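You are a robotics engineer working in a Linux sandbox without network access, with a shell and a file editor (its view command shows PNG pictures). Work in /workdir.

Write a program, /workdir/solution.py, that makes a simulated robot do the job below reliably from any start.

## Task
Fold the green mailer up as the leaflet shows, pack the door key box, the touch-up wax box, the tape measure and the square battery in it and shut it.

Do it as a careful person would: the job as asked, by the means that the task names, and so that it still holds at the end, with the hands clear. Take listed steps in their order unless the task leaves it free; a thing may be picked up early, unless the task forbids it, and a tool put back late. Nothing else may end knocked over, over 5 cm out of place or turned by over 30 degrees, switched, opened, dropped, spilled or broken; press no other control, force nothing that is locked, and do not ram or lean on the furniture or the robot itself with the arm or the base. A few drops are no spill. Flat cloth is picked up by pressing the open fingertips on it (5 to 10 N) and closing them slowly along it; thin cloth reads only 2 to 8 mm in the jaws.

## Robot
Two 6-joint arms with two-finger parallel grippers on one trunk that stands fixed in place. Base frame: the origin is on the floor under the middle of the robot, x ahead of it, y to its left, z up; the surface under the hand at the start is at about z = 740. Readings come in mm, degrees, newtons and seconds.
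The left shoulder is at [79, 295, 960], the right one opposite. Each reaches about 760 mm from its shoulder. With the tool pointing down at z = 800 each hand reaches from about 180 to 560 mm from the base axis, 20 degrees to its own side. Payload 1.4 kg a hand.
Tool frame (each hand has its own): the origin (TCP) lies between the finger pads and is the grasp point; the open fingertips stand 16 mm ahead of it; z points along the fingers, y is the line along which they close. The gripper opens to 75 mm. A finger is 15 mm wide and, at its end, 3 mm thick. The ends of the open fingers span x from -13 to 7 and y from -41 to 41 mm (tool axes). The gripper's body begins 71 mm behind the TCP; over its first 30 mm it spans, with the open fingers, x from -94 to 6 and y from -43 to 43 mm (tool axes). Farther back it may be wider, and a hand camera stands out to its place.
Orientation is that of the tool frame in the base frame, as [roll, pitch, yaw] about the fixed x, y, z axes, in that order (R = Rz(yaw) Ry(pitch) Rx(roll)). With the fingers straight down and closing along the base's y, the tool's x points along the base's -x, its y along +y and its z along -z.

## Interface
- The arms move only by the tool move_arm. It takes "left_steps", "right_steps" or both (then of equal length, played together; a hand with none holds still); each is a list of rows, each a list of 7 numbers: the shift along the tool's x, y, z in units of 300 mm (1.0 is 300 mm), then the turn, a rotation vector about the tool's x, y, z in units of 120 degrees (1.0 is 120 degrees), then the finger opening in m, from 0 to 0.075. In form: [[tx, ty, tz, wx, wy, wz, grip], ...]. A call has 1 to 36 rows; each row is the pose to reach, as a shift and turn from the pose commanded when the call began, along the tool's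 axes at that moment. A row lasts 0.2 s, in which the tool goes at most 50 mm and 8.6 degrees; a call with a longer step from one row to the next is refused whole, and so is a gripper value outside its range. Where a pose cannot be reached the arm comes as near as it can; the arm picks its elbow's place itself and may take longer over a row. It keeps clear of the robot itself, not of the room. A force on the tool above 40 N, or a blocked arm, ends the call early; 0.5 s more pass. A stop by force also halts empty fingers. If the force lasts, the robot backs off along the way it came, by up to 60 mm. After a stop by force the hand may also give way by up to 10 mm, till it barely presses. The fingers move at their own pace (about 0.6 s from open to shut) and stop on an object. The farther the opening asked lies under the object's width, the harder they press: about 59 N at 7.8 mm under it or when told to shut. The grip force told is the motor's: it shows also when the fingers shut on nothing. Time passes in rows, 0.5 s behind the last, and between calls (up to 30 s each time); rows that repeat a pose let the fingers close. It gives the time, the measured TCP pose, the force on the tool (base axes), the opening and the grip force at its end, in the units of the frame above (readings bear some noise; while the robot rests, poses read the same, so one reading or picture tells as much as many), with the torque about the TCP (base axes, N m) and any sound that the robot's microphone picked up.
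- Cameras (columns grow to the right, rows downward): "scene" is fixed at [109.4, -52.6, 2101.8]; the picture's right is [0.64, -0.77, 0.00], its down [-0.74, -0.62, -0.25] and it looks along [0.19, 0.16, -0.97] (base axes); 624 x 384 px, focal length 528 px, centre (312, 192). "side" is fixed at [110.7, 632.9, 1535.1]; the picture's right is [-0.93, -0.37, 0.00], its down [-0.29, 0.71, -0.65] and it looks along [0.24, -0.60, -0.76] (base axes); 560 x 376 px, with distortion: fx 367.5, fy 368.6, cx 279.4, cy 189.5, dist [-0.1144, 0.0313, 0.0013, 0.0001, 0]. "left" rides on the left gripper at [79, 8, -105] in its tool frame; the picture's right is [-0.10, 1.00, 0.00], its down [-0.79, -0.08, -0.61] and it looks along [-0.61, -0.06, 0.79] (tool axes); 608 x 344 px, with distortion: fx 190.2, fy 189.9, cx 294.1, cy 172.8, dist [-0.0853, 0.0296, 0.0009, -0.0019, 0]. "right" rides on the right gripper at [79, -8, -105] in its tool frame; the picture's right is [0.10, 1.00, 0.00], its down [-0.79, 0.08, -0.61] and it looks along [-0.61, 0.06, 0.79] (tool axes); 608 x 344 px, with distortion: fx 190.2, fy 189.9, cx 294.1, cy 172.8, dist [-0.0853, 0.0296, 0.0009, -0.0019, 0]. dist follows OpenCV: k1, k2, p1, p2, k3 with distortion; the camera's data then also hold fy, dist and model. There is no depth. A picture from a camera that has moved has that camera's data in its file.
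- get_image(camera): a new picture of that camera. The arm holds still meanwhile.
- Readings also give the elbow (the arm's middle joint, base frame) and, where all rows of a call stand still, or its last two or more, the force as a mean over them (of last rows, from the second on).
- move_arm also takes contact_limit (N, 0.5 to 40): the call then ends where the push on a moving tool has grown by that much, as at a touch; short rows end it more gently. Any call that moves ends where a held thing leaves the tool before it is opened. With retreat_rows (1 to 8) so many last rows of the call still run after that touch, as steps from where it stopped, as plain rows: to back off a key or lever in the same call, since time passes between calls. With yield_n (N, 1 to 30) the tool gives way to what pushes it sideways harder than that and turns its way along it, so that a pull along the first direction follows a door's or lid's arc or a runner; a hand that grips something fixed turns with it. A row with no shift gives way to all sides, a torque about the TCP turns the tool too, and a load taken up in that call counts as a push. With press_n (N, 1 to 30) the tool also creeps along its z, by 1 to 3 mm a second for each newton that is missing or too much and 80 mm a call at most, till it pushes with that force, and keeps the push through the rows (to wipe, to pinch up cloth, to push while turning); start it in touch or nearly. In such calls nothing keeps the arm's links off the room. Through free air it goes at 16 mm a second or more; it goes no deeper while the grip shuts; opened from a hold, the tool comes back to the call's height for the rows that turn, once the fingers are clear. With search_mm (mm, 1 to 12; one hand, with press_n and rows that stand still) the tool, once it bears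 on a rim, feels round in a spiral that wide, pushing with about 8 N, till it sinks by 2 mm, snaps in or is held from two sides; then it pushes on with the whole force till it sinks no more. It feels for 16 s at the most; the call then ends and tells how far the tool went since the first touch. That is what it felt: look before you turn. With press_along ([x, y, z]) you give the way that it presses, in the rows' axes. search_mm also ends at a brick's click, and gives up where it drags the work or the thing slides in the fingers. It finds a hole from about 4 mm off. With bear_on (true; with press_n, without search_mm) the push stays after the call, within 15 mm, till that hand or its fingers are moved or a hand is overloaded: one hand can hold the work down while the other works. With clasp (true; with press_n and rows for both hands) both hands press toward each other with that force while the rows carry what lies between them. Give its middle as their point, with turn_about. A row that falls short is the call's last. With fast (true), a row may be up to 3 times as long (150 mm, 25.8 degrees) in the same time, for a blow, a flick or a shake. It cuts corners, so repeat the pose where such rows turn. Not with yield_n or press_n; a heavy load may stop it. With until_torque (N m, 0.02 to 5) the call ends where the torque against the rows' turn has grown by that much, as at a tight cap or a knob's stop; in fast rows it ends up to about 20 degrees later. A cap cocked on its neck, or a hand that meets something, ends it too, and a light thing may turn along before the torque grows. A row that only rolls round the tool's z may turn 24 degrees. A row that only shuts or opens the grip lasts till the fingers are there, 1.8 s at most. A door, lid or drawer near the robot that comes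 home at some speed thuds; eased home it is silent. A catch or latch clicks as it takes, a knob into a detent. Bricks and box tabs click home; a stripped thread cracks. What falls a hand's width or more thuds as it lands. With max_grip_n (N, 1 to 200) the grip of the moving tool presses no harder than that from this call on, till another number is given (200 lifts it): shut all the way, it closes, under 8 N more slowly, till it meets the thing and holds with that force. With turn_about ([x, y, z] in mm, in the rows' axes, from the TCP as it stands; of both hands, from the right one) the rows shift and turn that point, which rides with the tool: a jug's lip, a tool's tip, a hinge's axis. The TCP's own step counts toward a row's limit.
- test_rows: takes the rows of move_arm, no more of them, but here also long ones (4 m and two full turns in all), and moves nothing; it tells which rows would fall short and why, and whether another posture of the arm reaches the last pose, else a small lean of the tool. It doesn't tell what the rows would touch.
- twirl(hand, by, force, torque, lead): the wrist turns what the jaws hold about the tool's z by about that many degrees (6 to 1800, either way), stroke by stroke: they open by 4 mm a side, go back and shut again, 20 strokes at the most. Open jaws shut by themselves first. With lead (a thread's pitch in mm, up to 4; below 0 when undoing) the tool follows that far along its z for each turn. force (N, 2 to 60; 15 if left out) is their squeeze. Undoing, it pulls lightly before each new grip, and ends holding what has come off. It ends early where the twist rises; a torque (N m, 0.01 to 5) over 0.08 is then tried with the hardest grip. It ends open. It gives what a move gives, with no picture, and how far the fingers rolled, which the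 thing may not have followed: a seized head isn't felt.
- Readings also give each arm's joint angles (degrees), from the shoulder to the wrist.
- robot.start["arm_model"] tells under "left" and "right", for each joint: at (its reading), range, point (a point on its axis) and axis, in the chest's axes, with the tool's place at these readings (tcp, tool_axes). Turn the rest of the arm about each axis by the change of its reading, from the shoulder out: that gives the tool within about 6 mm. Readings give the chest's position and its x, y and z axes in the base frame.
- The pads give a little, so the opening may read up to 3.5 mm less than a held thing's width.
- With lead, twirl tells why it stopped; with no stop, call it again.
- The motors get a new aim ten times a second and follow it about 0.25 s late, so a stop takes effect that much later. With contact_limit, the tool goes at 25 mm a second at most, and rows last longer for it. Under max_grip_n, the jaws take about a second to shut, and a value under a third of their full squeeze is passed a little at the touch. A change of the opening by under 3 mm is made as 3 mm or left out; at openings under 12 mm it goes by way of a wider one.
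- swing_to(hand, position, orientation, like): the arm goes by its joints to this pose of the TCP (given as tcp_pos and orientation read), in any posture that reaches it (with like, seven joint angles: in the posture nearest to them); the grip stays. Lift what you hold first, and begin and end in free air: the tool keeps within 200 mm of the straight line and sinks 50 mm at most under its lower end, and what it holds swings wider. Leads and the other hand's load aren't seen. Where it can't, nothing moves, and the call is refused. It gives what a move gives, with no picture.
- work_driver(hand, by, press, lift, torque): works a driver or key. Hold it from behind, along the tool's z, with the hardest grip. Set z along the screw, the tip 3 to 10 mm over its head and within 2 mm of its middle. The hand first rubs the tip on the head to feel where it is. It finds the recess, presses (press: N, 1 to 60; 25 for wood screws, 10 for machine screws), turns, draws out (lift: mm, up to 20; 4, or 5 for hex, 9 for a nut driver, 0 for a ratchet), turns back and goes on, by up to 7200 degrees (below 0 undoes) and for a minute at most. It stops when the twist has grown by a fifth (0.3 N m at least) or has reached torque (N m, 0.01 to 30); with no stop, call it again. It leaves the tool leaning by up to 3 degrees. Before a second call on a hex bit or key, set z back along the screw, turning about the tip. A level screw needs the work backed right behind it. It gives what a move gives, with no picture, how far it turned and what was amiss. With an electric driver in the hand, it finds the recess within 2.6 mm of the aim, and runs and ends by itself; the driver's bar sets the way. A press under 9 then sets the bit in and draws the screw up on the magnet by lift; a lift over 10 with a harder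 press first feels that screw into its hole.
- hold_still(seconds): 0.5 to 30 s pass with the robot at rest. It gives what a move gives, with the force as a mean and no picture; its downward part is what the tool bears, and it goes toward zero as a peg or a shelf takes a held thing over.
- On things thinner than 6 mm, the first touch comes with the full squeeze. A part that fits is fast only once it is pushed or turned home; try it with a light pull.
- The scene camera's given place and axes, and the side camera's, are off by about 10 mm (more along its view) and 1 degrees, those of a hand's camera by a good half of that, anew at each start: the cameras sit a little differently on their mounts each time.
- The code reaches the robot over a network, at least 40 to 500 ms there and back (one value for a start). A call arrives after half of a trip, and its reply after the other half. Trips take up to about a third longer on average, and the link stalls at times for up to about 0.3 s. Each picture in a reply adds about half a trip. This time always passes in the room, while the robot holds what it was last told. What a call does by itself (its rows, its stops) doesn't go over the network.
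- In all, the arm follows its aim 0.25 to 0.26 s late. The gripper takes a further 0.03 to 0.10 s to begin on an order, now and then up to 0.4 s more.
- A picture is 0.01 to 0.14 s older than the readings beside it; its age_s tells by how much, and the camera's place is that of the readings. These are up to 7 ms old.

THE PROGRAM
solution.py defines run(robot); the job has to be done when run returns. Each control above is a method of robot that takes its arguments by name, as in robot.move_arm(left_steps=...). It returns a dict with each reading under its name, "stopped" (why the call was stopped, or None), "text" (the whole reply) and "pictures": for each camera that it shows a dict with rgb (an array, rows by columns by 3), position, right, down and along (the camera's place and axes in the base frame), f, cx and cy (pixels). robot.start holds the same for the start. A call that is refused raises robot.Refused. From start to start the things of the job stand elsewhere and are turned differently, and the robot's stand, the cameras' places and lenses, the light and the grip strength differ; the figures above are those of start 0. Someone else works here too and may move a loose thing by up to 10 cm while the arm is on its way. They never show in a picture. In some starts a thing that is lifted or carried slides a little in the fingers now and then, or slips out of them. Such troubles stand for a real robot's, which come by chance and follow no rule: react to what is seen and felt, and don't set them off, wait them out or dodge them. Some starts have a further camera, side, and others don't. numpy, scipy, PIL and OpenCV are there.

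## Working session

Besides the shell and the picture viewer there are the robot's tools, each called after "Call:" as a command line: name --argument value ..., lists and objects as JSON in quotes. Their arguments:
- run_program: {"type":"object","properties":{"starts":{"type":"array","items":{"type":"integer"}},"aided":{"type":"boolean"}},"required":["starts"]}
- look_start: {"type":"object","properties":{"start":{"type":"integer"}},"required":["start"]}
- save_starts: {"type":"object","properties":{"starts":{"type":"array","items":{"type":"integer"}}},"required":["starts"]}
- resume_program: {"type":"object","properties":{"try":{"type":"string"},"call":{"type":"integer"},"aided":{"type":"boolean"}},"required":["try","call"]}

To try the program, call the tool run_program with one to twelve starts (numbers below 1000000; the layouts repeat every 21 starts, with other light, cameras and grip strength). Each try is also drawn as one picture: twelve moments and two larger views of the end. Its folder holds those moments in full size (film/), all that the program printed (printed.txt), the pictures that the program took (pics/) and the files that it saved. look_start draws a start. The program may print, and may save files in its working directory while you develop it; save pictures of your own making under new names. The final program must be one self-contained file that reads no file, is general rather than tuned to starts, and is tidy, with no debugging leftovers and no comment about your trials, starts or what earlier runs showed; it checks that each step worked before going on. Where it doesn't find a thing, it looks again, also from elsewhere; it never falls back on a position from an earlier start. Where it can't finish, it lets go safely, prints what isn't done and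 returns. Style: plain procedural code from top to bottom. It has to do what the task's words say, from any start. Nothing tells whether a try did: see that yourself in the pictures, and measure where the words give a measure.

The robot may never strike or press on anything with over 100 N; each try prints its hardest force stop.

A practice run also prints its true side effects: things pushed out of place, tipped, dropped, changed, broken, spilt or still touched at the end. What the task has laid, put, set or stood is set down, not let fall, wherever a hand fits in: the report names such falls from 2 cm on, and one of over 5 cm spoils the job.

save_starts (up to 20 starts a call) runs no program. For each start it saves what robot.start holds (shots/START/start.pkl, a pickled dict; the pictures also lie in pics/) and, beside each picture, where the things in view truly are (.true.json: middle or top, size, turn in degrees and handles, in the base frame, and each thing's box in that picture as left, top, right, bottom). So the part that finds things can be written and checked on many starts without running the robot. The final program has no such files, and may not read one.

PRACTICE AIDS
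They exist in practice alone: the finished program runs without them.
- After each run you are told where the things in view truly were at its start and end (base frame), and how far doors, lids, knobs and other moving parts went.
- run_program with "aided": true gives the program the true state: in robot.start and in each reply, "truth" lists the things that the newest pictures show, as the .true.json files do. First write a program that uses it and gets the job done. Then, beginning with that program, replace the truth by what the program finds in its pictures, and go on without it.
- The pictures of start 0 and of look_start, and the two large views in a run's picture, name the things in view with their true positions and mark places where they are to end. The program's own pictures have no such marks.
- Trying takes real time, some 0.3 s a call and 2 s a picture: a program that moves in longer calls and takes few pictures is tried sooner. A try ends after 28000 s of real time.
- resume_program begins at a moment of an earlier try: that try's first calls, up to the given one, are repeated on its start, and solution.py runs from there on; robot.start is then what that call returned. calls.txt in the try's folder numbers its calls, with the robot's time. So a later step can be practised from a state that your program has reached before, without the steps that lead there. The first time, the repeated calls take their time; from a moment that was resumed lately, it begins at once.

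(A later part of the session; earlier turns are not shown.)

```bash
cd /workdir; cat src/c_see.py src/c_things.py
```

```text
# ---------------------------------------------------------------- pictures

def project(pic, C, points):
    """Pixels and depths of points for a camera standing at the frame C."""
    local = (np.asarray(points, float) - C[:3, 3]) @ C[:3, :3]
    depth = local[..., 2]
    x, y = local[..., 0] / np.maximum(depth, 1.0), local[..., 1] / np.maximum(depth, 1.0)
    k1, k2, p1, p2, k3 = np.zeros(5) if pic.get('dist') is None else pic['dist']
    r2 = np.minimum(x * x + y * y, 4.0)
    k = 1 + r2 * (k1 + r2 * (k2 + r2 * k3))
    x, y = x * k + 2 * p1 * x * y + p2 * (r2 + 2 * x * x), y * k + p1 * (r2 + 2 * y * y) + 2 * p2 * x * y
    pixels = np.stack([pic['f'] * x + pic['cx'], (pic.get('fy') or pic['f']) * y + pic['cy']], -1) - 0.5
    return np.clip(pixels, -5000, 5000), depth


def level_point(pic, C, pixel, height):
    """The point at this height above the table that a camera without distortion shows at the pixel."""
    ray = C[:3, :3] @ np.r_[(np.asarray(pixel) - [pic['cx'], pic['cy']]) / pic['f'], 1]
    return C[:3, 3] + ray * (TABLE + height - C[2, 3]) / ray[2]


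def sample(image, pixels):
    """The image's values at these pixels, and zero beyond its border."""
    flat = pixels.reshape(-1, 2).astype(np.float32)
    block = np.resize(flat, (len(flat) // 512 + 1, 512, 2))
    values = cv2.remap(image, block, None, cv2.INTER_LINEAR)
    return values.reshape(-1, *image.shape[2:])[:len(flat)].reshape(*pixels.shape[:-1], *image.shape[2:])


def fill(mask, pixels, value):
    cv2.fillPoly(mask, [np.round(8 * pixels).astype(np.int32)], value, shift=3)


def green_share(rgb):
    """How much of each pixel is green card, from 0 to 1."""
    red, green, blue = np.moveaxis(rgb, -1, 0)
    hue = np.minimum(green - (red + blue) / 2, 1.3 * (green - red) + 0.04 * green) / (red + green + blue + 15)
    smooth = cv2.blur(hue, (5, 5))
    low = np.percentile(smooth, 25)
    card = smooth[smooth > low + 0.06]
    high = np.median(card) if len(card) > 200 else low + 0.14
    return np.clip((hue - low) / (high - low), 0, 1).astype(np.float32)


def photo(camera):
    reply = S['robot'].get_image(camera=camera)
    S['reply'] = {**S['reply'], **reply}
    pic = dict(reply['pictures'][camera], name=camera, arms=[bulk(hand, where(hand), width(hand)) for hand in HANDS if hand != camera])
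    pic['rgb'] = np.asarray(pic['rgb'], np.float32)
    pic['green'] = green_share(pic['rgb'])
    pic['given'] = frame(aim(pic['along'], pic['right']), pic['position'])
    if camera in HANDS:
        pic.update(tool=reading(camera), joints=joints_for(camera, reading(camera)), width=width(camera))
    return pic


def posed(pic):
    """The picture with its camera's frame as it is now known, and a mask of what the robot does not hide in it."""
    name, clear = pic['name'], np.ones(pic['green'].shape, np.float32)
    if name in HANDS:
        C = true_pose(name, pic['joints'], S['error'][name]) @ S['mount'][name]
        finger = np.vstack([FINGER, [(11, 22, -68), (-40, 22, -68), (-80, 0, -50)]]) + pic['width'] / 2 * Y
        body = [(12, -45, -60), (12, 45, -60), (5, 52, -90), (-20, 52, -140), (-20, -52, -140), (5, -52, -90)]
        for shape in (finger, finger * [1, -1, 1], body):
            fill(clear, project(pic, S['mount'][name], shape)[0], 0)
    else:
        C = S.get('scene', pic['given'])
    for centres, radii in pic['arms']:
        for pixel, depth, radius in zip(*project(pic, C, centres), radii):
            if depth > 60:
                cv2.circle(clear, (int(pixel[0]), int(pixel[1])), int(pic['f'] * radius / depth), 0, -1)
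    clear = cv2.erode(clear, np.ones((7, 7)), borderValue=0)
    return dict(pic, camera=C, clear=clear, evidence=(2 * pic['green'] - 1) * clear)


def normals_in_picture(pixels, ahead):
    along = ahead - pixels
    return np.stack([along[:, 1], -along[:, 0]], 1) / (np.linalg.norm(along, axis=1)[:, None] + 1e-9)


def best_step(score, offsets, reach):
    """The offset and the height of each row's peak, with a slight liking for the middle."""
    k = np.clip(np.argmax(score * (1 - 0.3 * (offsets / reach) ** 2), 1), 1, len(offsets) - 2)
    before, peak, after = (score[np.arange(len(k)), k + step] for step in (-1, 0, 1))
    return offsets[k] + 0.5 * np.clip(0.5 * (before - after) / np.minimum(before - 2 * peak + after, -1e-6), -1, 1), peak


# ---------------------------------------------------------------- seeing the mailer

def silhouette(pic, C, place, folds):
    pixels = project(pic, C, folded(on_table(place), folds, RIM_POINT + CARD / 2 * Z))[0]
    mask = np.zeros(pic['green'].shape, np.float32)
    for number in range(len(PANELS)):
        fill(mask, pixels[RIM_PANEL == number], 1)
    return mask


def agreement(pics, place, folds):
    """The area in mm2 that these pictures show green where the mailer would be, less the area that they do not."""
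    return sum(np.vdot(pic['evidence'], silhouette(pic, pic['camera'], place, folds))
               * (np.linalg.norm(pic['camera'][:3, 3] - on_table(place)[:3, 3]) / pic['f']) ** 2 for pic in pics)


def best_shift(pic, mask, reach):
    """How well at best the mask covers the picture's green when shifted by up to reach pixels, and by what shift."""
    left, top, wide, high = cv2.boundingRect(mask.astype(np.uint8))
    if not wide:
        return 0.0, np.zeros(2)
    field = np.pad(pic['evidence'], reach)[top:top + high + 2 * reach, left:left + wide + 2 * reach]
    _, score, _, corner = cv2.minMaxLoc(cv2.matchTemplate(field, mask[top:top + high, left:left + wide], cv2.TM_CCORR))
    return score, np.array(corner) - reach


def rough_place(scene, place, folds, turns, reach):
    """The mailer's place from the scene picture, sought within reach of this place and at these turns from it."""
    C, found = scene['camera'], []
    middle = project(scene, C, on_table(place)[:3, 3])[0]
    for turn in turns:
        mask = silhouette(scene, C, place + turn * Z, folds)
        score, shift = best_shift(scene, mask, int(reach * scene['f'] / (C[2, 3] - TABLE)))
        found.append((score, *level_point(scene, C, middle + 0.5 + shift, 0)[:2], wrapped(place[2] + turn)))
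    return np.array(max(found)[1:])


def find_edges(pic, C, place, folds, reach):
    """The rim points that stand against the background: panels, points, the edges' pixels and normals, and how many were sought."""
    box = on_table(place)
    rim = folded(box, folds, RIM_POINT)
    outward, face = (((folded(box, folds, RIM_POINT + d) - rim) * (C[:3, 3] - rim)).sum(1) > 0 for d in (RIM_NORMAL, Z))
    points = RIM_POINT + CARD * Z * (outward != face)[:, None]
    (pixels, depth), (ahead, _), (inside, _) = (project(pic, C, folded(box, folds, p)) for p in (
        points, points + np.cross(RIM_NORMAL, Z), RIM_POINT - 2 * RIM_NORMAL + CARD / 2 * Z))
    normals = normals_in_picture(pixels, ahead)
    normals *= np.sign(((pixels - inside) * normals).sum(1))[:, None]
    mask = silhouette(pic, C, place, folds)
    inner, near, far = (sample(mask, pixels + d * normals) > 0.5 for d in (-2, 2.5, reach + 3))
    sought = inner & ~near & ~far & (depth > 20) & (sample(pic['clear'], pixels) > 0.99)
    offsets = np.arange(-reach - 3, reach + 3.01, 0.5)
    run = np.cumsum(sample(pic['green'], pixels[:, None] + offsets[:, None] * normals[:, None]), 1)
    shift, strength = best_step((2 * run[:, 6:-6] - run[:, :-12] - run[:, 12:]) / 6, offsets[6:-6] + 0.25, reach)
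    found = pixels + shift[:, None] * normals
    seen = sought & (strength > 0.35) & (sample(pic['clear'], found) > 0.99)
    return RIM_PANEL[seen], points[seen], found[seen], normals[seen], sought.sum()


def fit_outline(pics, place, guess, free, place_sigma, camera_sigmas, reaches):
    """Fit the mailer's place, the free folds and the cameras to the edges in these pictures.

    Gives the place, the folds, the cameras' frames, the last camera's covariance, and how many edge points fit and were sought.
    """
    def unpack(x):
        cameras = [nudged(pic['camera'], by) for pic, by in zip(pics, x[3 + len(free):].reshape(-1, 6))]
        return x[:3], {**guess, **dict(zip(free, x[3:]))}, cameras

    def misses(x):
        place, folds, cameras = unpack(x)
        return np.concatenate([((project(pic, C, folded(on_table(place), folds, points, numbers))[0] - found) * normals).sum(1)
                               for pic, C, (numbers, points, found, normals, _) in zip(pics, cameras, edges)])

    x = centre = np.r_[place, [guess[name] for name in free], np.zeros(6 * len(pics))]
    sigma = np.r_[[place_sigma] * 3, [3] * len(free), np.repeat(camera_sigmas, 3)]
    for reach in reaches:
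        place, folds, cameras = unpack(x)
        edges = [find_edges(pic, C, place, folds, reach) for pic, C in zip(pics, cameras)]
        x, cover = solve(misses, x, centre, sigma, max(0.7, reach / 4), 2)
    return *unpack(x), cover[-6:, -6:], np.sum(np.abs(misses(x)) < 1.2), sum(edge[-1] for edge in edges)


def recognise(pics, changed, turns, reach):
    """Update the mailer's place and folds from these pictures, the scene's first, and tell whether its outline fits them."""
    folds = dict(S['folds'])
    place = rough_place(pics[0], S['place'], folds, turns, reach)
    for _ in range(2):
        for name in changed:
            folds[name] = max(range(-20, 131, 5), key=lambda angle: (
                agreement(pics, place, {**folds, name: angle}) - 3 * abs(angle - S['folds'][name])))
        place = rough_place(pics[0], place, folds, range(-4, 5, 2), 25)
    cameras = [(1.0, 0.03)] + [(1.2, 0.4)] * (len(pics) - 1)
    place, folds, _, _, hits, sought = fit_outline(pics, place, folds, FOLDS if any(folds.values()) else [], 10, cameras, (7, 5, 3, 2))
    if hits > max(40, 0.5 * sought):
        S['place'], S['folds'] = place, folds
    return hits > max(40, 0.5 * sought)


def survey(*changed):
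    """Look at the mailer with the scene camera and the free hands' cameras, and note its place and the changed folds."""
    free_hands = [hand for hand in HANDS if hand != S['holder']]
    for aside in (0, 90):
        stand_back(*free_hands)
        if aside:
            drive({hand: [shifted(lookout(hand), [-20, aside * side_of(hand), -40])] for hand in free_hands}, rest=1)
        S['pictures'] = [posed(photo(camera)) for camera in ('scene', *free_hands)]
        if recognise(S['pictures'], changed, range(-24, 25, 4), 130) or recognise(S['pictures'], FOLDS, range(-180, 180, 5), 300):
            return
    raise RuntimeError('the mailer is not to be made out')


# ---------------------------------------------------------------- calibration

def fit_mount(hand, pics):
    """Find how the hand's camera sits, from the outlines of the open fingers in its pictures."""
    pic, given = pics[0], inv(pics[0]['tool']) @ pics[0]['given']
    points, ahead = [], []
    for a, b, count in zip(FINGER, FINGER[1:], (8, 6, 1, 1, 7, 9, 5)):
        for side in (1, -1):
            for share in (np.arange(count) + 0.5) / count * 0.8 + 0.1:
                points.append((a + share * (b - a) + 37.5 * Y) * [1, side, 1])
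                ahead.append(points[-1] + side * unit(b - a) * [1, side, 1])
    rgb = cv2.GaussianBlur(np.mean([p['rgb'] for p in pics], 0), (0, 0), 0.7)
    light = rgb[..., 1] + 1.5 * np.maximum(0, rgb[..., 1] - (rgb[..., 0] + rgb[..., 2]) / 2)

    def outline(x):
        pixels = project(pic, nudged(given, x), points)[0]
        return pixels, normals_in_picture(pixels, project(pic, nudged(given, x), ahead)[0])

    def contrast(x):
        pixels, normals = outline(x)
        outside, inside = sample(light, pixels + 3 * normals), sample(light, pixels - 3 * normals)
        return np.minimum((outside - inside) / (outside + inside + 10), 0.25).mean()

    x = max((np.array([a, b, c, 0, 0, 0.0]) for a in range(-15, 16, 3) for b in range(-9, 10, 3) for c in range(-18, 19, 3)), key=contrast)
    for reach in (5, 3, 2, 2):
        pixels, normals = outline(x)
        offsets = np.arange(-reach - 1, reach + 1.01, 0.5)
        profile = sample(light, pixels[:, None] + offsets[:, None] * normals[:, None])
        found = pixels + best_step(profile[:, 4:] - profile[:, :-4], offsets[2:-2], 10 * reach)[0][:, None] * normals
        x, _ = solve(lambda x: ((outline(x)[0] - found) * normals).sum(1), x, 0, [10] * 3 + [0.6] * 3, max(0.4, reach / 5), 4)
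    S['mount'][hand] = nudged(given, x)


def sight_blank(pic):
    """Where the hand's camera stood in the flat blank's frame, and the weight of that sighting; None if the outline does not fit."""
    pic = posed(pic)
    across_px, down_px = best_shift(pic, silhouette(pic, pic['camera'], S['place'], {}), 30)[1]
    pic['camera'] = pic['camera'] @ frame(rot([down_px, -across_px, 0], np.degrees(0.8 / pic['f'])), np.zeros(3))
    _, _, (C,), cover, hits, sought = fit_outline([pic], S['place'], {}, [], 0.001, [30, 8], (16, 10, 6, 4, 3, 3))
    if hits < max(50, 0.5 * sought):
        return None
    lever = np.eye(6)
    lever[:3, 3:] = np.radians(np.cross(np.eye(3), C[:3, 3] - (C @ inv(S['mount'][pic['name']]))[:3, 3])).T
    noise = 4 * cover + lever @ np.diag([0.8] * 3 + [0.2] * 3) ** 2 @ lever.T
    return pic, inv(on_table(S['place'])) @ C, np.linalg.inv(np.linalg.cholesky(noise))


def fit_arms(sightings):
    """Fit the errors of both arms and the blank's place to the sightings."""
    def unpack(x):
        return dict(zip(HANDS, x[3:].reshape(2, -1)))

    def residuals(x):
        misses = []
        for pic, C, weight in sightings:
            hand, seen = pic['name'], on_table(x[:3]) @ C
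            reckoned = true_pose(hand, pic['joints'], unpack(x)[hand]) @ S['mount'][hand]
            misses.append(weight @ np.r_[reckoned[:3, 3] - seen[:3, 3], turn_of(reckoned @ inv(seen))])
        return np.concatenate(misses)

    x = np.r_[S['place'], S['error']['left'], S['error']['right']]
    x, _ = solve(residuals, x, np.r_[S['place'], 0 * x[3:]], np.r_[[100] * 3, ERROR_SIGMA, ERROR_SIGMA], 1.5, 4)
    S['place'], S['error'] = x[:3], unpack(x)


def study_poses(hand):
    """Poses over the flat blank, like those that the hand will work in."""
    s = side_of(hand)
    courses = (((400, 110, 870), (0, 0, -1), (-1, 0, 0)), ((400, 150, 830), (0.1, -1.2, -1), (-1, 0, 0)),
               ((390, 130, 850), (0.15, -0.6, -1), (-0.5, -1, 0)), ((400, 30, 850), (0.5, 0, -1), (-1, 0, 0)),
               ((390, -10, 840), (0, -0.25, -1), (-1, 0.4, 0)), ((360, 60, 830), (0, -0.7, -1), (0, 1, 0)))
    return [lookout(hand)] + [frame(aim(np.multiply(z, [1, s, 1]), np.multiply(x, [1, s, 1])), np.multiply(p, [1, s, 1])) for p, z, x in courses]


def find_blank(scene):
    place = rough_place(scene, np.array([400.0, 0, 0]), {}, range(-180, 180, 5), 300)
    place, _, _, _, hits, sought = fit_outline([scene], rough_place(scene, place, {}, range(-6, 7), 30), {}, [], 10, [(0.01, 0.01)], (5, 3, 2))
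    expect(hits > max(40, 0.3 * sought), 'the flat mailer is not to be seen')
    return place


def calibrate():
    """Use the flat blank as a target to learn how the cameras sit and how far the arms' readings are off."""
    stand_back(*HANDS)
    S['place'] = first = find_blank(posed(photo('scene')))
    sightings = []
    for hand in HANDS:
        pics = []
        for T in study_poses(hand):
            move(hand, *by_joints(hand, T), grip=75, step=42, turn=7.5, rest=1)
            pics.append(photo(hand))
        stand_back(hand)
        fit_mount(hand, pics)
        for some in (pics[:2], pics[2:]):
            sightings += [sighting for sighting in map(sight_blank, some) if sighting]
            expect(sightings, "the hands' cameras do not make the flat mailer out")
            fit_arms(sightings)
    S['goal'] = {hand: where(hand) for hand in HANDS}
    scene = posed(photo('scene'))
    last = find_blank(scene)
    expect(np.linalg.norm(wrapped(last - first)) < 4, 'the mailer was moved while it was being measured')
    expect(len(sightings) >= 9, "the hands' cameras do not make the flat mailer out")
    scene['camera'] = on_table(S['place']) @ inv(on_table(last)) @ scene['camera']
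    S['scene'] = fit_outline([scene], S['place'], {}, [], 0.001, [(10, 0.5)], (3, 2, 2))[2][0]


# ---------------------------------------------------------------- seeing the things

THICK = 17.0
SIZE = {'door key box': (65, 40), 'touch-up wax box': (70, 28), 'tape measure': (44, 44), 'square battery': (48, 26)}
HUE = {'touch-up wax box': (1, 0.1), 'tape measure': (0.2, 1), 'square battery': (-0.6, -0.8)}  # red over green, green over blue
CLEAR = {'door key box': 0.4, 'touch-up wax box': 0.22, 'tape measure': 0.2, 'square battery': 0.12}  # least contrast of the outline


def table_points(height):
    """Points 5 mm apart all over the table's reachable part."""
    return np.stack(np.meshgrid(np.arange(150, 731, 5), np.arange(-520, 521, 5), TABLE + height), -1)[:, :, 0]


def likeness(pic, name):
    """How much each pixel looks like this thing, from 0 to 1: the key box is white, the others go by their hue."""
    light = np.log(cv2.GaussianBlur(pic['rgb'], (0, 0), 0.6) + 12)
    pixels = project(pic, pic['camera'], table_points(0)[20:-20, 20:-25])[0]
    bare = (sample(pic['clear'], pixels) > 0.9) & (sample(pic['green'], pixels) < 0.3)
    light -= np.median(sample(light, pixels)[bare], 0) if bare.any() else np.median(light, (0, 1))
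    hue = light[..., :2] - light[..., 1:]
    if name in HUE:
        a, b = unit(HUE[name])
        share = (hue @ [a, b] - np.abs(hue @ [-b, a])) / 0.6
    else:
        white, size = light.min(-1), int(180 * pic['f'] / (pic['camera'][2, 3] - TABLE))
        grey = pic['clear'] * (np.linalg.norm(hue, axis=-1) < 0.25)
        table = grey * (white > -0.6)
        share = grey * (white - cv2.blur(white * table, (size, size)) / (cv2.blur(table, (size, size)) + 1e-3)) / 0.35
    return np.clip(share, 0, 1).astype(np.float32)


def stand_out(pic, like, name, places):
    """How clearly the thing's outline shows on all four sides at each of these places."""
    sides = []
    for quarter in range(4):
        half, span = np.roll(SIZE[name], quarter) / 2
        out = np.stack([cos(places[:, 2] + 90 * quarter), sin(places[:, 2] + 90 * quarter), 0 * places[:, 2]], 1)
        middle = places * [1, 1, 0] + TABLE * Z + half * out
        edge = middle[:, None] + np.linspace(-0.85, 0.85, 7)[:, None] * span * np.cross(Z, out)[:, None]
        comb = edge[:, :, None] + np.array([-4, -2.5, -1, 1, 2.5, 4])[:, None] * out[:, None, None]
        steps = []
        for height in (THICK, 0):
            pixels = project(pic, pic['camera'], comb + height * Z)[0]
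            steps.append((sample(like, pixels) @ [1, 1, 1, -1, -1, -1] * sample(pic['clear'], pixels).min(2)).mean(1) / 3)
        facing = ((pic['camera'][:3, 3] - middle) * out).sum(1) > 0
        sides.append(np.where(facing, np.maximum(*steps), steps[0]))
    return np.prod(np.maximum(sides, 0.002), 0) ** 0.25


def spot_thing(pic, name, near=None):
    """The thing's likeliest place in this picture, anywhere or within 60 mm of a place, and how clearly it shows there (over 1 is clear)."""
    like, points = likeness(pic, name), table_points(THICK)
    pixels = project(pic, pic['camera'], points)[0]
    above = cv2.GaussianBlur(sample(like * pic['clear'], pixels), (0, 0), 1.6)
    around = np.sort([np.roll(above, (round(11 * cos(a)), round(11 * sin(a))), (0, 1)) for a in range(0, 360, 30)], 0)
    blobs = above - around[-2]
    if near is not None:
        blobs[np.linalg.norm(points[..., :2] - near[:2], axis=-1) > 60] = 0
    peaks = (blobs == cv2.dilate(blobs, np.ones((5, 5)))) & (blobs > 0.01)
    best = 0.0, None
    for start in points[peaks][np.argsort(-blobs[peaks])[:5]]:
        place = start * [1, 1, 0]
        for shift, turn, count in ((10, 90, 7), (3, 9, 3), (1, 3, 3)):
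            places = place + np.stack(np.meshgrid(*[np.linspace(-shift, shift, 7)] * 2, np.linspace(-turn, turn, 2 * count + 1)), -1).reshape(-1, 3)
            scores = stand_out(pic, like, name, places)
            place = places[np.argmax(scores)]
        if scores.max() / CLEAR[name] > best[0]:
            best = scores.max() / CLEAR[name], place
    return best


def search_poses(hand):
    """Poses from which the hand's camera sees the inner, the outer and the nearest parts of its side of the table."""
    s = side_of(hand)
    sideways = aim(-Z, s * Y)
    return [upright(hand, [370, 40 * s, 975], 0), frame(sideways, [390, 420 * s, 930]), frame(sideways, [390, 220 * s, 960])]


def note_things(pics, names):
    """Note the places of those of these things that the pictures show clearly."""
    for name in names:
        clearness, place = max((spot_thing(pic, name) for pic in pics), key=lambda found: found[0])
        S['things'].pop(name, None)
        if clearness > 1:
            S['things'][name] = place


def find_things(*names):
    """Find these things in the latest pictures or else by looking from elsewhere."""
    note_things(S['pictures'], names)
    for hand in HANDS:
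        for T in search_poses(hand):
            missing = [name for name in names if name not in S['things']]
            if missing:
                travel(hand, T, grip=75)
                move(hand)
                note_things([posed(photo('scene')), posed(photo(hand))], missing)
        stand_back(hand)
    for name in names:
        expect(name in S['things'], f'the {name} is not to be seen')
```

```bash
cd /workdir; cat src/d_fold.py
```

```text
# ---------------------------------------------------------------- poses

WORK = np.array([395.0, 0.0, -90.0])  # where the mailer is finished, with its lid away from the robot


def pose(point, z, x, jaw=(0, 0, 0), box=None):
    """The hand's pose with its tips at this point of the box frame; jaw leads from their middle to the tip that is meant."""
    R = aim(z, x)
    tip = TIP + np.sign(R[:, 1] @ jaw) * np.linalg.norm(jaw) * Y
    return (on_table(S['place']) if box is None else box) @ frame(R, point - R @ tip)


def in_box(*vector):
    return rot(Z, S['place'][2]) @ vector


# ---------------------------------------------------------------- laying the blank crosswise

def drag_blank(goal, limit):
    """Slide the flat blank toward the goal under one fingertip of each hand, by 50 degrees at most and not beyond x = limit."""
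    start, turn = on_table(S['place']), wrapped(goal[2] - S['place'][2])
    boxes = []
    for share in np.linspace(0, 50 / max(abs(turn), 50), 7):
        R = rot(Z, S['place'][2] + share * turn)
        box = frame(R, (1 - share) * apply(start, MIDDLE) + share * apply(on_table(goal), MIDDLE) - R @ MIDDLE)
        boxes.append(shifted(box, X * min(0, limit - apply(box, RIM_POINT)[:, 0].max())) if share else box)
    spots = np.array([(u, v, CARD) for u in range(-190, 191, 10) for v in range(-90, 251, 10)
                      if abs(u) < 60 or (abs(v) < 35 and not 70 < abs(u) < 100) or (abs(u) < 115 and 70 < abs(v) < 90)])
    tracks = np.stack([apply(box, spots) for box in boxes], 1)
    paths = {}
    for hand in HANDS:
        liked = [np.clip(limit - 220, 350, 400), tracks[:, :, 1].mean() + 110 * side_of(hand)]
        track = tracks[np.argmin((((tracks[:, :, :2] - liked) * [1, 1.3]) ** 2).sum(2).max(1))]
        lag = 16 * (track[-1] - track[-2]) / max(3, np.linalg.norm(track[-1] - track[-2]))
        paths[hand] = [upright(hand, point - 9 * Z, 15) for point in [*track, track[-1] + lag]]
    drive({hand: by_joints(hand, shifted(paths[hand][0], 100 * Z)) for hand in HANDS}, dict.fromkeys(HANDS, 0), 42, 7.5)
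    drive({hand: [shifted(paths[hand][0], 34 * Z)] for hand in HANDS})
    drive({hand: paths[hand][:1] for hand in HANDS}, step=6)
    drive(paths, step=8, rest=1)
    drive({hand: [shifted(paths[hand][-2], 24 * Z)] for hand in HANDS}, step=5)
    drive({hand: [shifted(paths[hand][-2], 100 * Z)] for hand in HANDS})
    S['place'] = np.r_[boxes[-1][:2, 3], S['place'][2] + np.clip(turn, -50, 50)]


# ---------------------------------------------------------------- the front and back walls

def across(v, z, lean, jaw=0.0, beyond=20, box=None):
    """A pose over the blank lying crosswise, a little beyond its middle, with the fingers pointing toward the lid by lean."""
    near = -np.sign(cos(S['place'][2]))
    return pose([-near * beyond, v, z], [0, sin(lean), -cos(lean)], near * X, jaw * Y, box)


def on_front(angle, radius=34, raised=0):
    """The hand gripping the front wall at this angle, with the base raised about the back crease."""
    box = on_table(S['place']) @ inv(panel_frames({'back': raised})['back'])
    return across(-54 - radius * cos(angle), CARD / 2 + radius * sin(angle), 90 - angle, box=box)


def behind(end, radius, angle, lean):
    """The shut fingers against the outside of the front wall (end -1) or of the back wall (end 1)."""
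    return across(end * (54 + radius * cos(angle) + 4 * sin(angle)), CARD / 2 + radius * sin(angle) - 4 * cos(angle), -end * lean)


def lift_front_edge(hand):
    """Pinch the front wall between its edge and the base and roll the hand, so that the edge stays raised."""
    travel(hand, across(-42, 70, 2.5, 37.5, 28), grip=75)
    move(hand, across(-42, 25, 2.5, 37.5, 28))
    move(hand, across(-42, -38, 2.5, 37.5, 28), step=6, rest=1)
    move(hand, grip=0, max_grip_n=12, rest=3)
    jaw = width(hand) / 2
    expect(jaw > 22, "the fingers missed the front wall's edge")
    move(hand, across(-42, -38, -22, jaw, 28), turn=3, rest=15)
    move(hand, across(-42, -10, -22, jaw, 28), step=8)
    move(hand, grip=75, rest=1)
    move(hand, across(-42, 30, -22, 37.5, 28), step=10, max_grip_n=200)


def crease_long_walls(hand):
    """Take the front wall by its raised edge, bend the back crease by lifting the base, then bend the front crease."""
    back = other(hand)
    travel(back, across(130, 100, -30), grip=0)
    drive({hand: [across(-90, 70, 10), across(-150, 40, 60, -17), across(-130, 15, 60, -17)],
           back: [across(100, 50, -30), across(85, 20, -30)]}, {hand: 34})
    drive({hand: [across(-124, 5, 60, -17), across(-122, -4, 60, -17)],
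           back: [across(85, 1, -30), pressing(back, across(85, 0, -30), -14 * Z)]}, step=5)
    move(hand, across(-88, -4, 60, -17), step=5, rest=1)
    move(hand, on_front(30), grip=0, rest=3)
    expect(width(hand) > 1.2, 'the fingers did not get under the front wall')
    move(hand, *[on_front(30 - a / 4, raised=a) for a in range(10, 71, 10)], rest=2)
    move(back, across(85, 1, -30), across(85, 15, -30), step=8)
    drive({hand: [on_front(30 - a / 4, raised=a) for a in (60, 45, 30, 15, 0)],
           back: [across(100, 50, -30), across(130, 100, -30), across(140, 140, -30)]})
    move(hand, *[on_front(a) for a in (45, 60, 75, 90, 105, 115, 100, 85, 70, 60)])
    move(hand, grip=30, rest=1)
    move(hand, on_front(60, 90))
    S['folds'].update(front=60, back=35)


def overfold_long_walls(hand):
    """Press both long walls far over and hold them there, so that they spring back to upright."""
    back = other(hand)
    drive({hand: by_joints(hand, across(-140, 80, 45)), back: by_joints(back, across(60, 170, -25))}, dict.fromkeys(HANDS, 0), 42, 7.5)
    drive({hand: [behind(-1, 45, 25, 55)], back: [across(40, 110, -25), across(24, 18, -25)]})
    move(back, across(24, 1, -25), pressing(back, across(24, 0, -25), -14 * Z), step=5)
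    front = [pressing(hand, behind(-1, 42, angle, lean), in_box(0, inward, -down))
             for angle, lean, inward, down in ((60, 55, 1, 0), (90, 55, 4, 1), (115, 50, 4.5, 4), (138, 50, 3, 7.5))]
    move(hand, *front, step=6, rest=3)
    move(back, across(24, 1, -25), across(24, 20, -25), step=8)
    move(back, across(80, 120, -25), across(220, 190, -40), across(300, 130, -55), across(290, 40, -60), across(210, 35, -60))
    move(back, *[behind(1, *p) for p in ((150, 28, 60), (150, 45, 60), (145, 62, 60), (100, 70, 60), (65, 75, 60), (45, 82, 55))], step=12)
    rear = [pressing(back, behind(1, 42, angle, lean), in_box(0, -inward, -down))
            for angle, lean, inward, down in ((90, 50, 3, 1), (115, 40, 4.5, 4), (140, 25, 3, 8))]
    move(back, *rear, step=6, rest=3)
    S['reply'] = S['robot'].hold_still(seconds=25)
    move(back, *rear[::-1], behind(1, 45, 70, 55), across(130, 60, -55), step=10)
    move(hand, *front[::-1], across(-140, 70, 45), step=10)
    drive({hand: [across(-160, 150, 40)], back: [across(210, 120, -45)]})
    S['folds'].update(front=84, back=83)


# ---------------------------------------------------------------- holding the mailer by its front wall

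def over_front(hand, u, z, lean, wall, out=0):
    """The hand astride the front wall, which stands at the angle wall, with its camera and its lean toward its own side."""
    s = -side_of(hand)
    box = on_table(S['place']) @ frame(rot(X, 90 - wall), -54 * Y)
    return pose([s * u, -out, z], [-s * sin(lean), 0, -cos(lean)], s * X, box=box)


def holding(hand, wall):
    return over_front(hand, 44, 38, 36, wall)


def slide_to_work(hand):
    """Slide the mailer in the hand to the working place, turning it before moving it away from the robot."""
    start, held = S['place'], inv(on_table(S['place'])) @ S['goal'][hand]
    way = np.r_[WORK[:2] - start[:2], wrapped(WORK[2] - start[2])]
    places = [start + way * [share ** 2, share, share] for share in np.linspace(0, 1, 7)]
    move(hand, *[shifted(on_table(place) @ held, 2 * Z) for place in places], step=12, turn=3.5, rest=1)
    S['place'] = WORK.copy()


def turn_mailer(hand):
    wall = S['folds']['front']
    travel(other(hand), upright(other(hand), [350, -380 * side_of(hand), 900], 0))
    travel(hand, across(100, 250, -25), across(0, 245, -25), across(-45, 170, -12, beyond=-10), grip=60)
    move(hand, over_front(hand, 30, 80, 15, wall, 5))
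    move(hand, over_front(hand, 30, 34, 15, wall, 5), step=10)
    move(hand, over_front(hand, 30, 34, 15, wall), grip=0, rest=3)
    expect(width(hand) > 1.2, 'the fingers missed the front wall')
    slide_to_work(hand)
    move(hand, grip=50, rest=1)
    move(hand, over_front(hand, 30, 100, 15, wall))


def take_front(hand, wall):
    """Grip the front wall, set it to this angle and press the mailer down with it."""
    now = S['folds']['front']
    wide = over_front(hand, 44, 38, 36, now, 4)
    travel(hand, shifted(wide, in_box(-side_of(hand) * 90, -25, 80)), grip=54)
    move(hand, shifted(wide, 45 * Z))
    move(hand, wide, step=10)
    move(hand, holding(hand, now), grip=0, rest=3)
    expect(width(hand) > 1.2, 'the fingers missed the front wall')
    S['holder'] = hand
    slide_to_work(hand)
    move(hand, pressing(hand, holding(hand, wall), -10 * Z), step=6)
    S['folds']['front'] = wall


def release_front():
    hand, S['holder'] = S['holder'], None
    loose = holding(hand, S['folds']['front'])
    move(hand, loose, step=8)
    move(hand, grip=44, rest=1)
    move(hand, shifted(loose, 45 * Z), shifted(loose, in_box(-side_of(hand) * 90, -25, 80)))


# ---------------------------------------------------------------- ears and wings

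# The flap's angle, the hand's lean outward and toward the robot, its twist and the fingertips' height.
EAR_COURSE = {'back': np.array([(-35, 42, 0, 0, 23), (10, 42, 0, 0, 23), (45, 42, 4, 0, 27), (90, 38, 20, 10, 30),
                                (125, 32, 28, 10, 28), (160, 28, 32, 10, 27)]),
              'front': np.array([(-35, 30, 10, 20, 24), (0, 30, 10, 20, 24), (45, 30, 5, 20, 27), (90, 30, 0, 15, 27),
                                 (125, 25, -5, 15, 27), (148, 25, -10, 15, 27)])}
WING_COURSE = np.array([(0, 55, -10, 0, 108), (45, 50, 2, 0, 108), (90, 42, 20, 10, 108), (125, 38, 30, 10, 108), (175, 34, 38, 10, 108)])


def on_flap(hand, u, v, course, angle):
    s = -side_of(hand)
    _, out, near, twist, z = between(course, angle)
    return pose([s * u, v, z], [-s * sin(out) / cos(out), sin(near) / cos(near), -1], [-s * cos(twist), -sin(twist), 0])


def fold_ear(hand, wall):
    """Push the ear of the front or back wall round with the shut fingers, far enough to stay turned in."""
    s, end = -side_of(hand), 1 if wall == 'back' else -1
    angles = np.arange(-35, 161, 15)
    path = [on_flap(hand, 85 + 36 * cos(a) + 6 * sin(a), end * (58 - 36 * sin(a) + 6 * cos(a)), EAR_COURSE[wall], a) for a in angles]
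    pushes = [pressing(hand, T, in_box(-s * sin(a), -end * cos(a), 0) * np.clip(a / 10, 0, 2.5)) for T, a in zip(path, angles)]
    travel(hand, shifted(path[0], in_box(s * 70, 0, 50)), grip=0)
    move(hand, shifted(path[0], in_box(s * 40, 0, 10)), path[0])
    move(hand, *pushes, step=6, turn=3.5, rest=12)
    move(hand, *path[:-7:-1], shifted(path[-7], in_box(s * 70, 0, 20)), step=15)
    S['folds'][f'{hand} {wall} ear'] = 90


def fold_wing(hand):
    s = -side_of(hand)
    angles = np.arange(0, 166, 15)
    path = [on_flap(hand, 77 + 39 * cos(a) + 3 * sin(a), 54 - 6 * cos(a) - 39 * sin(a), WING_COURSE, a) for a in angles]
    pushes = [pressing(hand, T, 4.5 * in_box(-s * sin(a), -cos(a), 0)) for T, a in zip(path, angles)]
    travel(hand, shifted(path[0], in_box(s * 110, -30, 30)), grip=0)
    move(hand, shifted(path[0], in_box(s * 50, 30, 10)), shifted(path[0], in_box(0, 30, 0)))
    move(hand, *pushes, step=5, turn=3, rest=12)
    move(hand, *path[:3:-1], shifted(path[4], in_box(s * 80, -10, 20)), step=15)
    S['folds'][hand + ' wing'] = 92


# ---------------------------------------------------------------- the side walls

# The angle of the outer wall and of the roll over it, the hand's lean outward and toward the robot, and its opening.
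ROLL = ((65, 45, 60, 10, 40), (80, 60, 58, 15, 66), (90, 80, 52, 20, 72), (92, 100, 42, 25, 64), (92, 120, 30, 25, 54),
        (92, 140, 18, 25, 42), (92, 160, 8, 25, 28), (91, 170, 4, 25, 19), (90, 180, -2, 25, 12))


def from_side(hand, u, v, z, lean, near=0, jaw=0.0):
    """A pose at the mailer's end on the hand's own side; with jaw, the point is the inner fingertip."""
    s = -side_of(hand)
    R = rot(Y, s * lean) @ rot(X, near)
    return pose([s * u, v, z], R @ -Z, R @ -Y, R @ X * -s * jaw)


def right_back_wall(hand):
    """Push the back wall upright from behind."""
    way = [from_side(hand, 200, -5, 50, 58), from_side(hand, 190, 84, 35, 70, 14), from_side(hand, 75, 86, 35, 70, 12)]
    move(hand, *way, grip=0)
    move(hand, from_side(hand, 75, 52, 35, 70, 10), way[2], step=6)
    move(hand, *way[1::-1])


def get_under_flap(hand):
    """Lift the mailer a little and slide the shut fingers under its side flap."""
    holder = other(hand)
    low = holding(holder, 88)
    drive({holder: [low, shifted(low, 32 * Z)], hand: [from_side(hand, 240, -28, 60, 50), from_side(hand, 240, -28, 25, 50)]}, {hand: 0}, 15)
    move(hand, from_side(hand, 230, -28, 6, 50), from_side(hand, 196, -28, 6, 56), step=10)
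    drive({holder: [shifted(low, 28 * Z), low, pressing(holder, low, -12 * Z)],
           hand: [from_side(hand, 190, -25, 30, 60), from_side(hand, 175, -20, 40, 60), from_side(hand, 160, -15, 46, 60)]}, step=8)


def crease_wall_top(hand):
    """Raise the side flap and press it level over the ears."""
    s = -side_of(hand)
    course = ((143, 64, 64, 1, 0), (119, 78, 68, 2, 0), (92, 83, 72, 3, 0), (78, 81, 76, 5, 2), (69, 73, 80, 4, 5), (66, 64, 82, 2, 8), (66, 60, 82, 2, 10))
    move(hand, *[pressing(hand, from_side(hand, u, -5, z, lean, 10), in_box(-s * inward, 0, -down)) for u, z, lean, inward, down in course], step=5, rest=18)
    move(hand, *[from_side(hand, u, -5, z, lean, 10) for u, z, lean in ((68, 72, 80), (85, 85, 74), (120, 80, 66), (150, 60, 60))], step=10)


def roll_side_wall(hand):
    """Roll the inner wall down into the mailer with one fingertip while the other finger backs the outer wall."""
    move(hand, from_side(hand, 160, -10, 60, 60, 5), step=15)
    for outer, roll, lean, near, opening in ROLL:
        inner = panel_frames({'right outer': outer, 'right top': roll / 2, 'right inner': roll / 2})['right inner']
        u, _, z = apply(inner, [193, 0, -2 * cos(roll / 2)])
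        move(hand, from_side(hand, u, -10, z, lean, near, opening / 2), grip=opening, step=6, turn=3)


def seat_side_wall(hand):
    """Pinch the double wall and tip it inward till both its tabs have clicked."""
    for z in (36, 46, 52, 49):
        if S['clicks'] >= 2:
            break
        move(hand, from_side(hand, 85, -5, z, 6, 25), grip=18, step=5, rest=1)
        move(hand, grip=0, rest=3)
        for lean in (-10, -18):
            move(hand, pressing(hand, from_side(hand, 85, -5, z, lean, 25), -8 * Z), step=4, turn=3, rest=1)
        move(hand, from_side(hand, 85, -5, z, -8, 25), grip=20, step=5, turn=4)
    move(hand, grip=24, rest=1)
    move(hand, from_side(hand, 85, -5, 60, 0, 25), from_side(hand, 100, -20, 100, 10, 25), from_side(hand, 190, -20, 130, 30, 15), grip=30)
    S['folds'].update({hand + ' outer': 90, hand + ' top': 88, hand + ' inner': 92, 'back': 89})


# ---------------------------------------------------------------- the lid

# The angles of the lid and the tuck flap, the hand's lean toward the robot, its opening, its push toward and round the crease.
CLOSING = ((0, 60, 8, 60, 2, 0.5), (2, 76, 6, 58, 5, 1), (4, 92, 3, 52, 6, 0.5), (4, 100, 0, 39, 6, 0), (5, 112, 0, 33, 5, 0),
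           (6, 120, 0, 28, 4, 0.5), (20, 120, 8, 28, 3, 2), (35, 120, 18, 28, 2.5, 2), (50, 120, 29, 28, 1.5, 2),
           (62, 120, 37, 28, 1, 2), (71, 120, 43, 28, 0.5, 2))


def lid_frame(panel, lid, tuck=0):
    return panel_frames({'back': 90, 'lid': lid, 'tuck': tuck})[panel]


def holding_tuck(hand, lid, tuck, out=0):
    along = np.array([side_of(hand) * cos(25), -sin(25), 0])
    return pose([-side_of(hand) * 44, 246, CARD / 2] - out * along, along, -Y, box=on_table(S['place']) @ lid_frame('tuck', lid, tuck))


def crease_tuck(hand):
    travel(hand, holding_tuck(hand, 0, 0, 60), grip=50)
    move(hand, holding_tuck(hand, 0, 0), step=12)
    move(hand, grip=0, rest=3)
    expect(width(hand) > 1.2, 'the fingers missed the tuck flap')
    path = [holding_tuck(hand, -a / 5, a) for a in range(10, 101, 5)]
    move(hand, *path, turn=4, rest=15)
    move(hand, *path[:7:-1], holding_tuck(hand, 0, 52), turn=5)
    move(hand, grip=24, rest=1)
    move(hand, holding_tuck(hand, 0, 52, 70))
    S['folds']['tuck'] = 50


def astride_lid(hand, point, near, jaw):
    s = -side_of(hand)
    R = rot(X, near) @ rot(Y, s * 30)
    return pose(point + s * 5 * X, R @ -Z, R @ X * s, R @ Y * jaw)


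def on_tuck(hand, lid, tuck, near, opening, inward=0, closing=0):
    """The front fingertip on the tuck flap, pushing toward the lid's crease and round it."""
    point = apply(lid_frame('tuck', lid, tuck), [0, np.interp(tuck, [55, 100], [257, 252]), -1])
    radial = unit([0, 54, 58] - point)
    return pressing(hand, astride_lid(hand, point, near, -opening / 2), in_box(*inward * radial + closing * np.cross(radial, X)))


def on_lid(hand, lid, near, opening, force=0):
    """The rear fingertip on the lid."""
    point = apply(lid_frame('lid', lid), [0, 185, -1])
    return pressing(hand, astride_lid(hand, point, near, opening / 2), force * in_box(0, -cos(lid), -sin(lid)))


def shut_lid(hand):
    """Pinch the tuck flap against the lid, lead it in behind the front wall and press the lid home."""
    start = on_tuck(hand, 0, 52, 10, 60)
    travel(hand, shifted(start, in_box(-side_of(hand) * 150, -30, 30)), grip=60)
    move(hand, shifted(start, 25 * Z), shifted(start, 8 * Z), max_grip_n=9)
    for row in CLOSING:
        move(hand, on_tuck(hand, *row), grip=row[3], step=6, turn=3)
    for lid, near, opening, force in ((72, 25, 42, 3), (74, 10, 56, 4), (80, 0, 66, 6), (90, 0, 66, 10)):
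        move(hand, on_lid(hand, lid, near, opening, force), grip=opening, step=5, turn=3)
    move(hand, rest=15, max_grip_n=200)
    move(hand, on_lid(hand, 90, 0, 66), shifted(on_lid(hand, 90, 0, 66), 60 * Z), step=8)
    S['folds'].update(lid=91, tuck=89)
```

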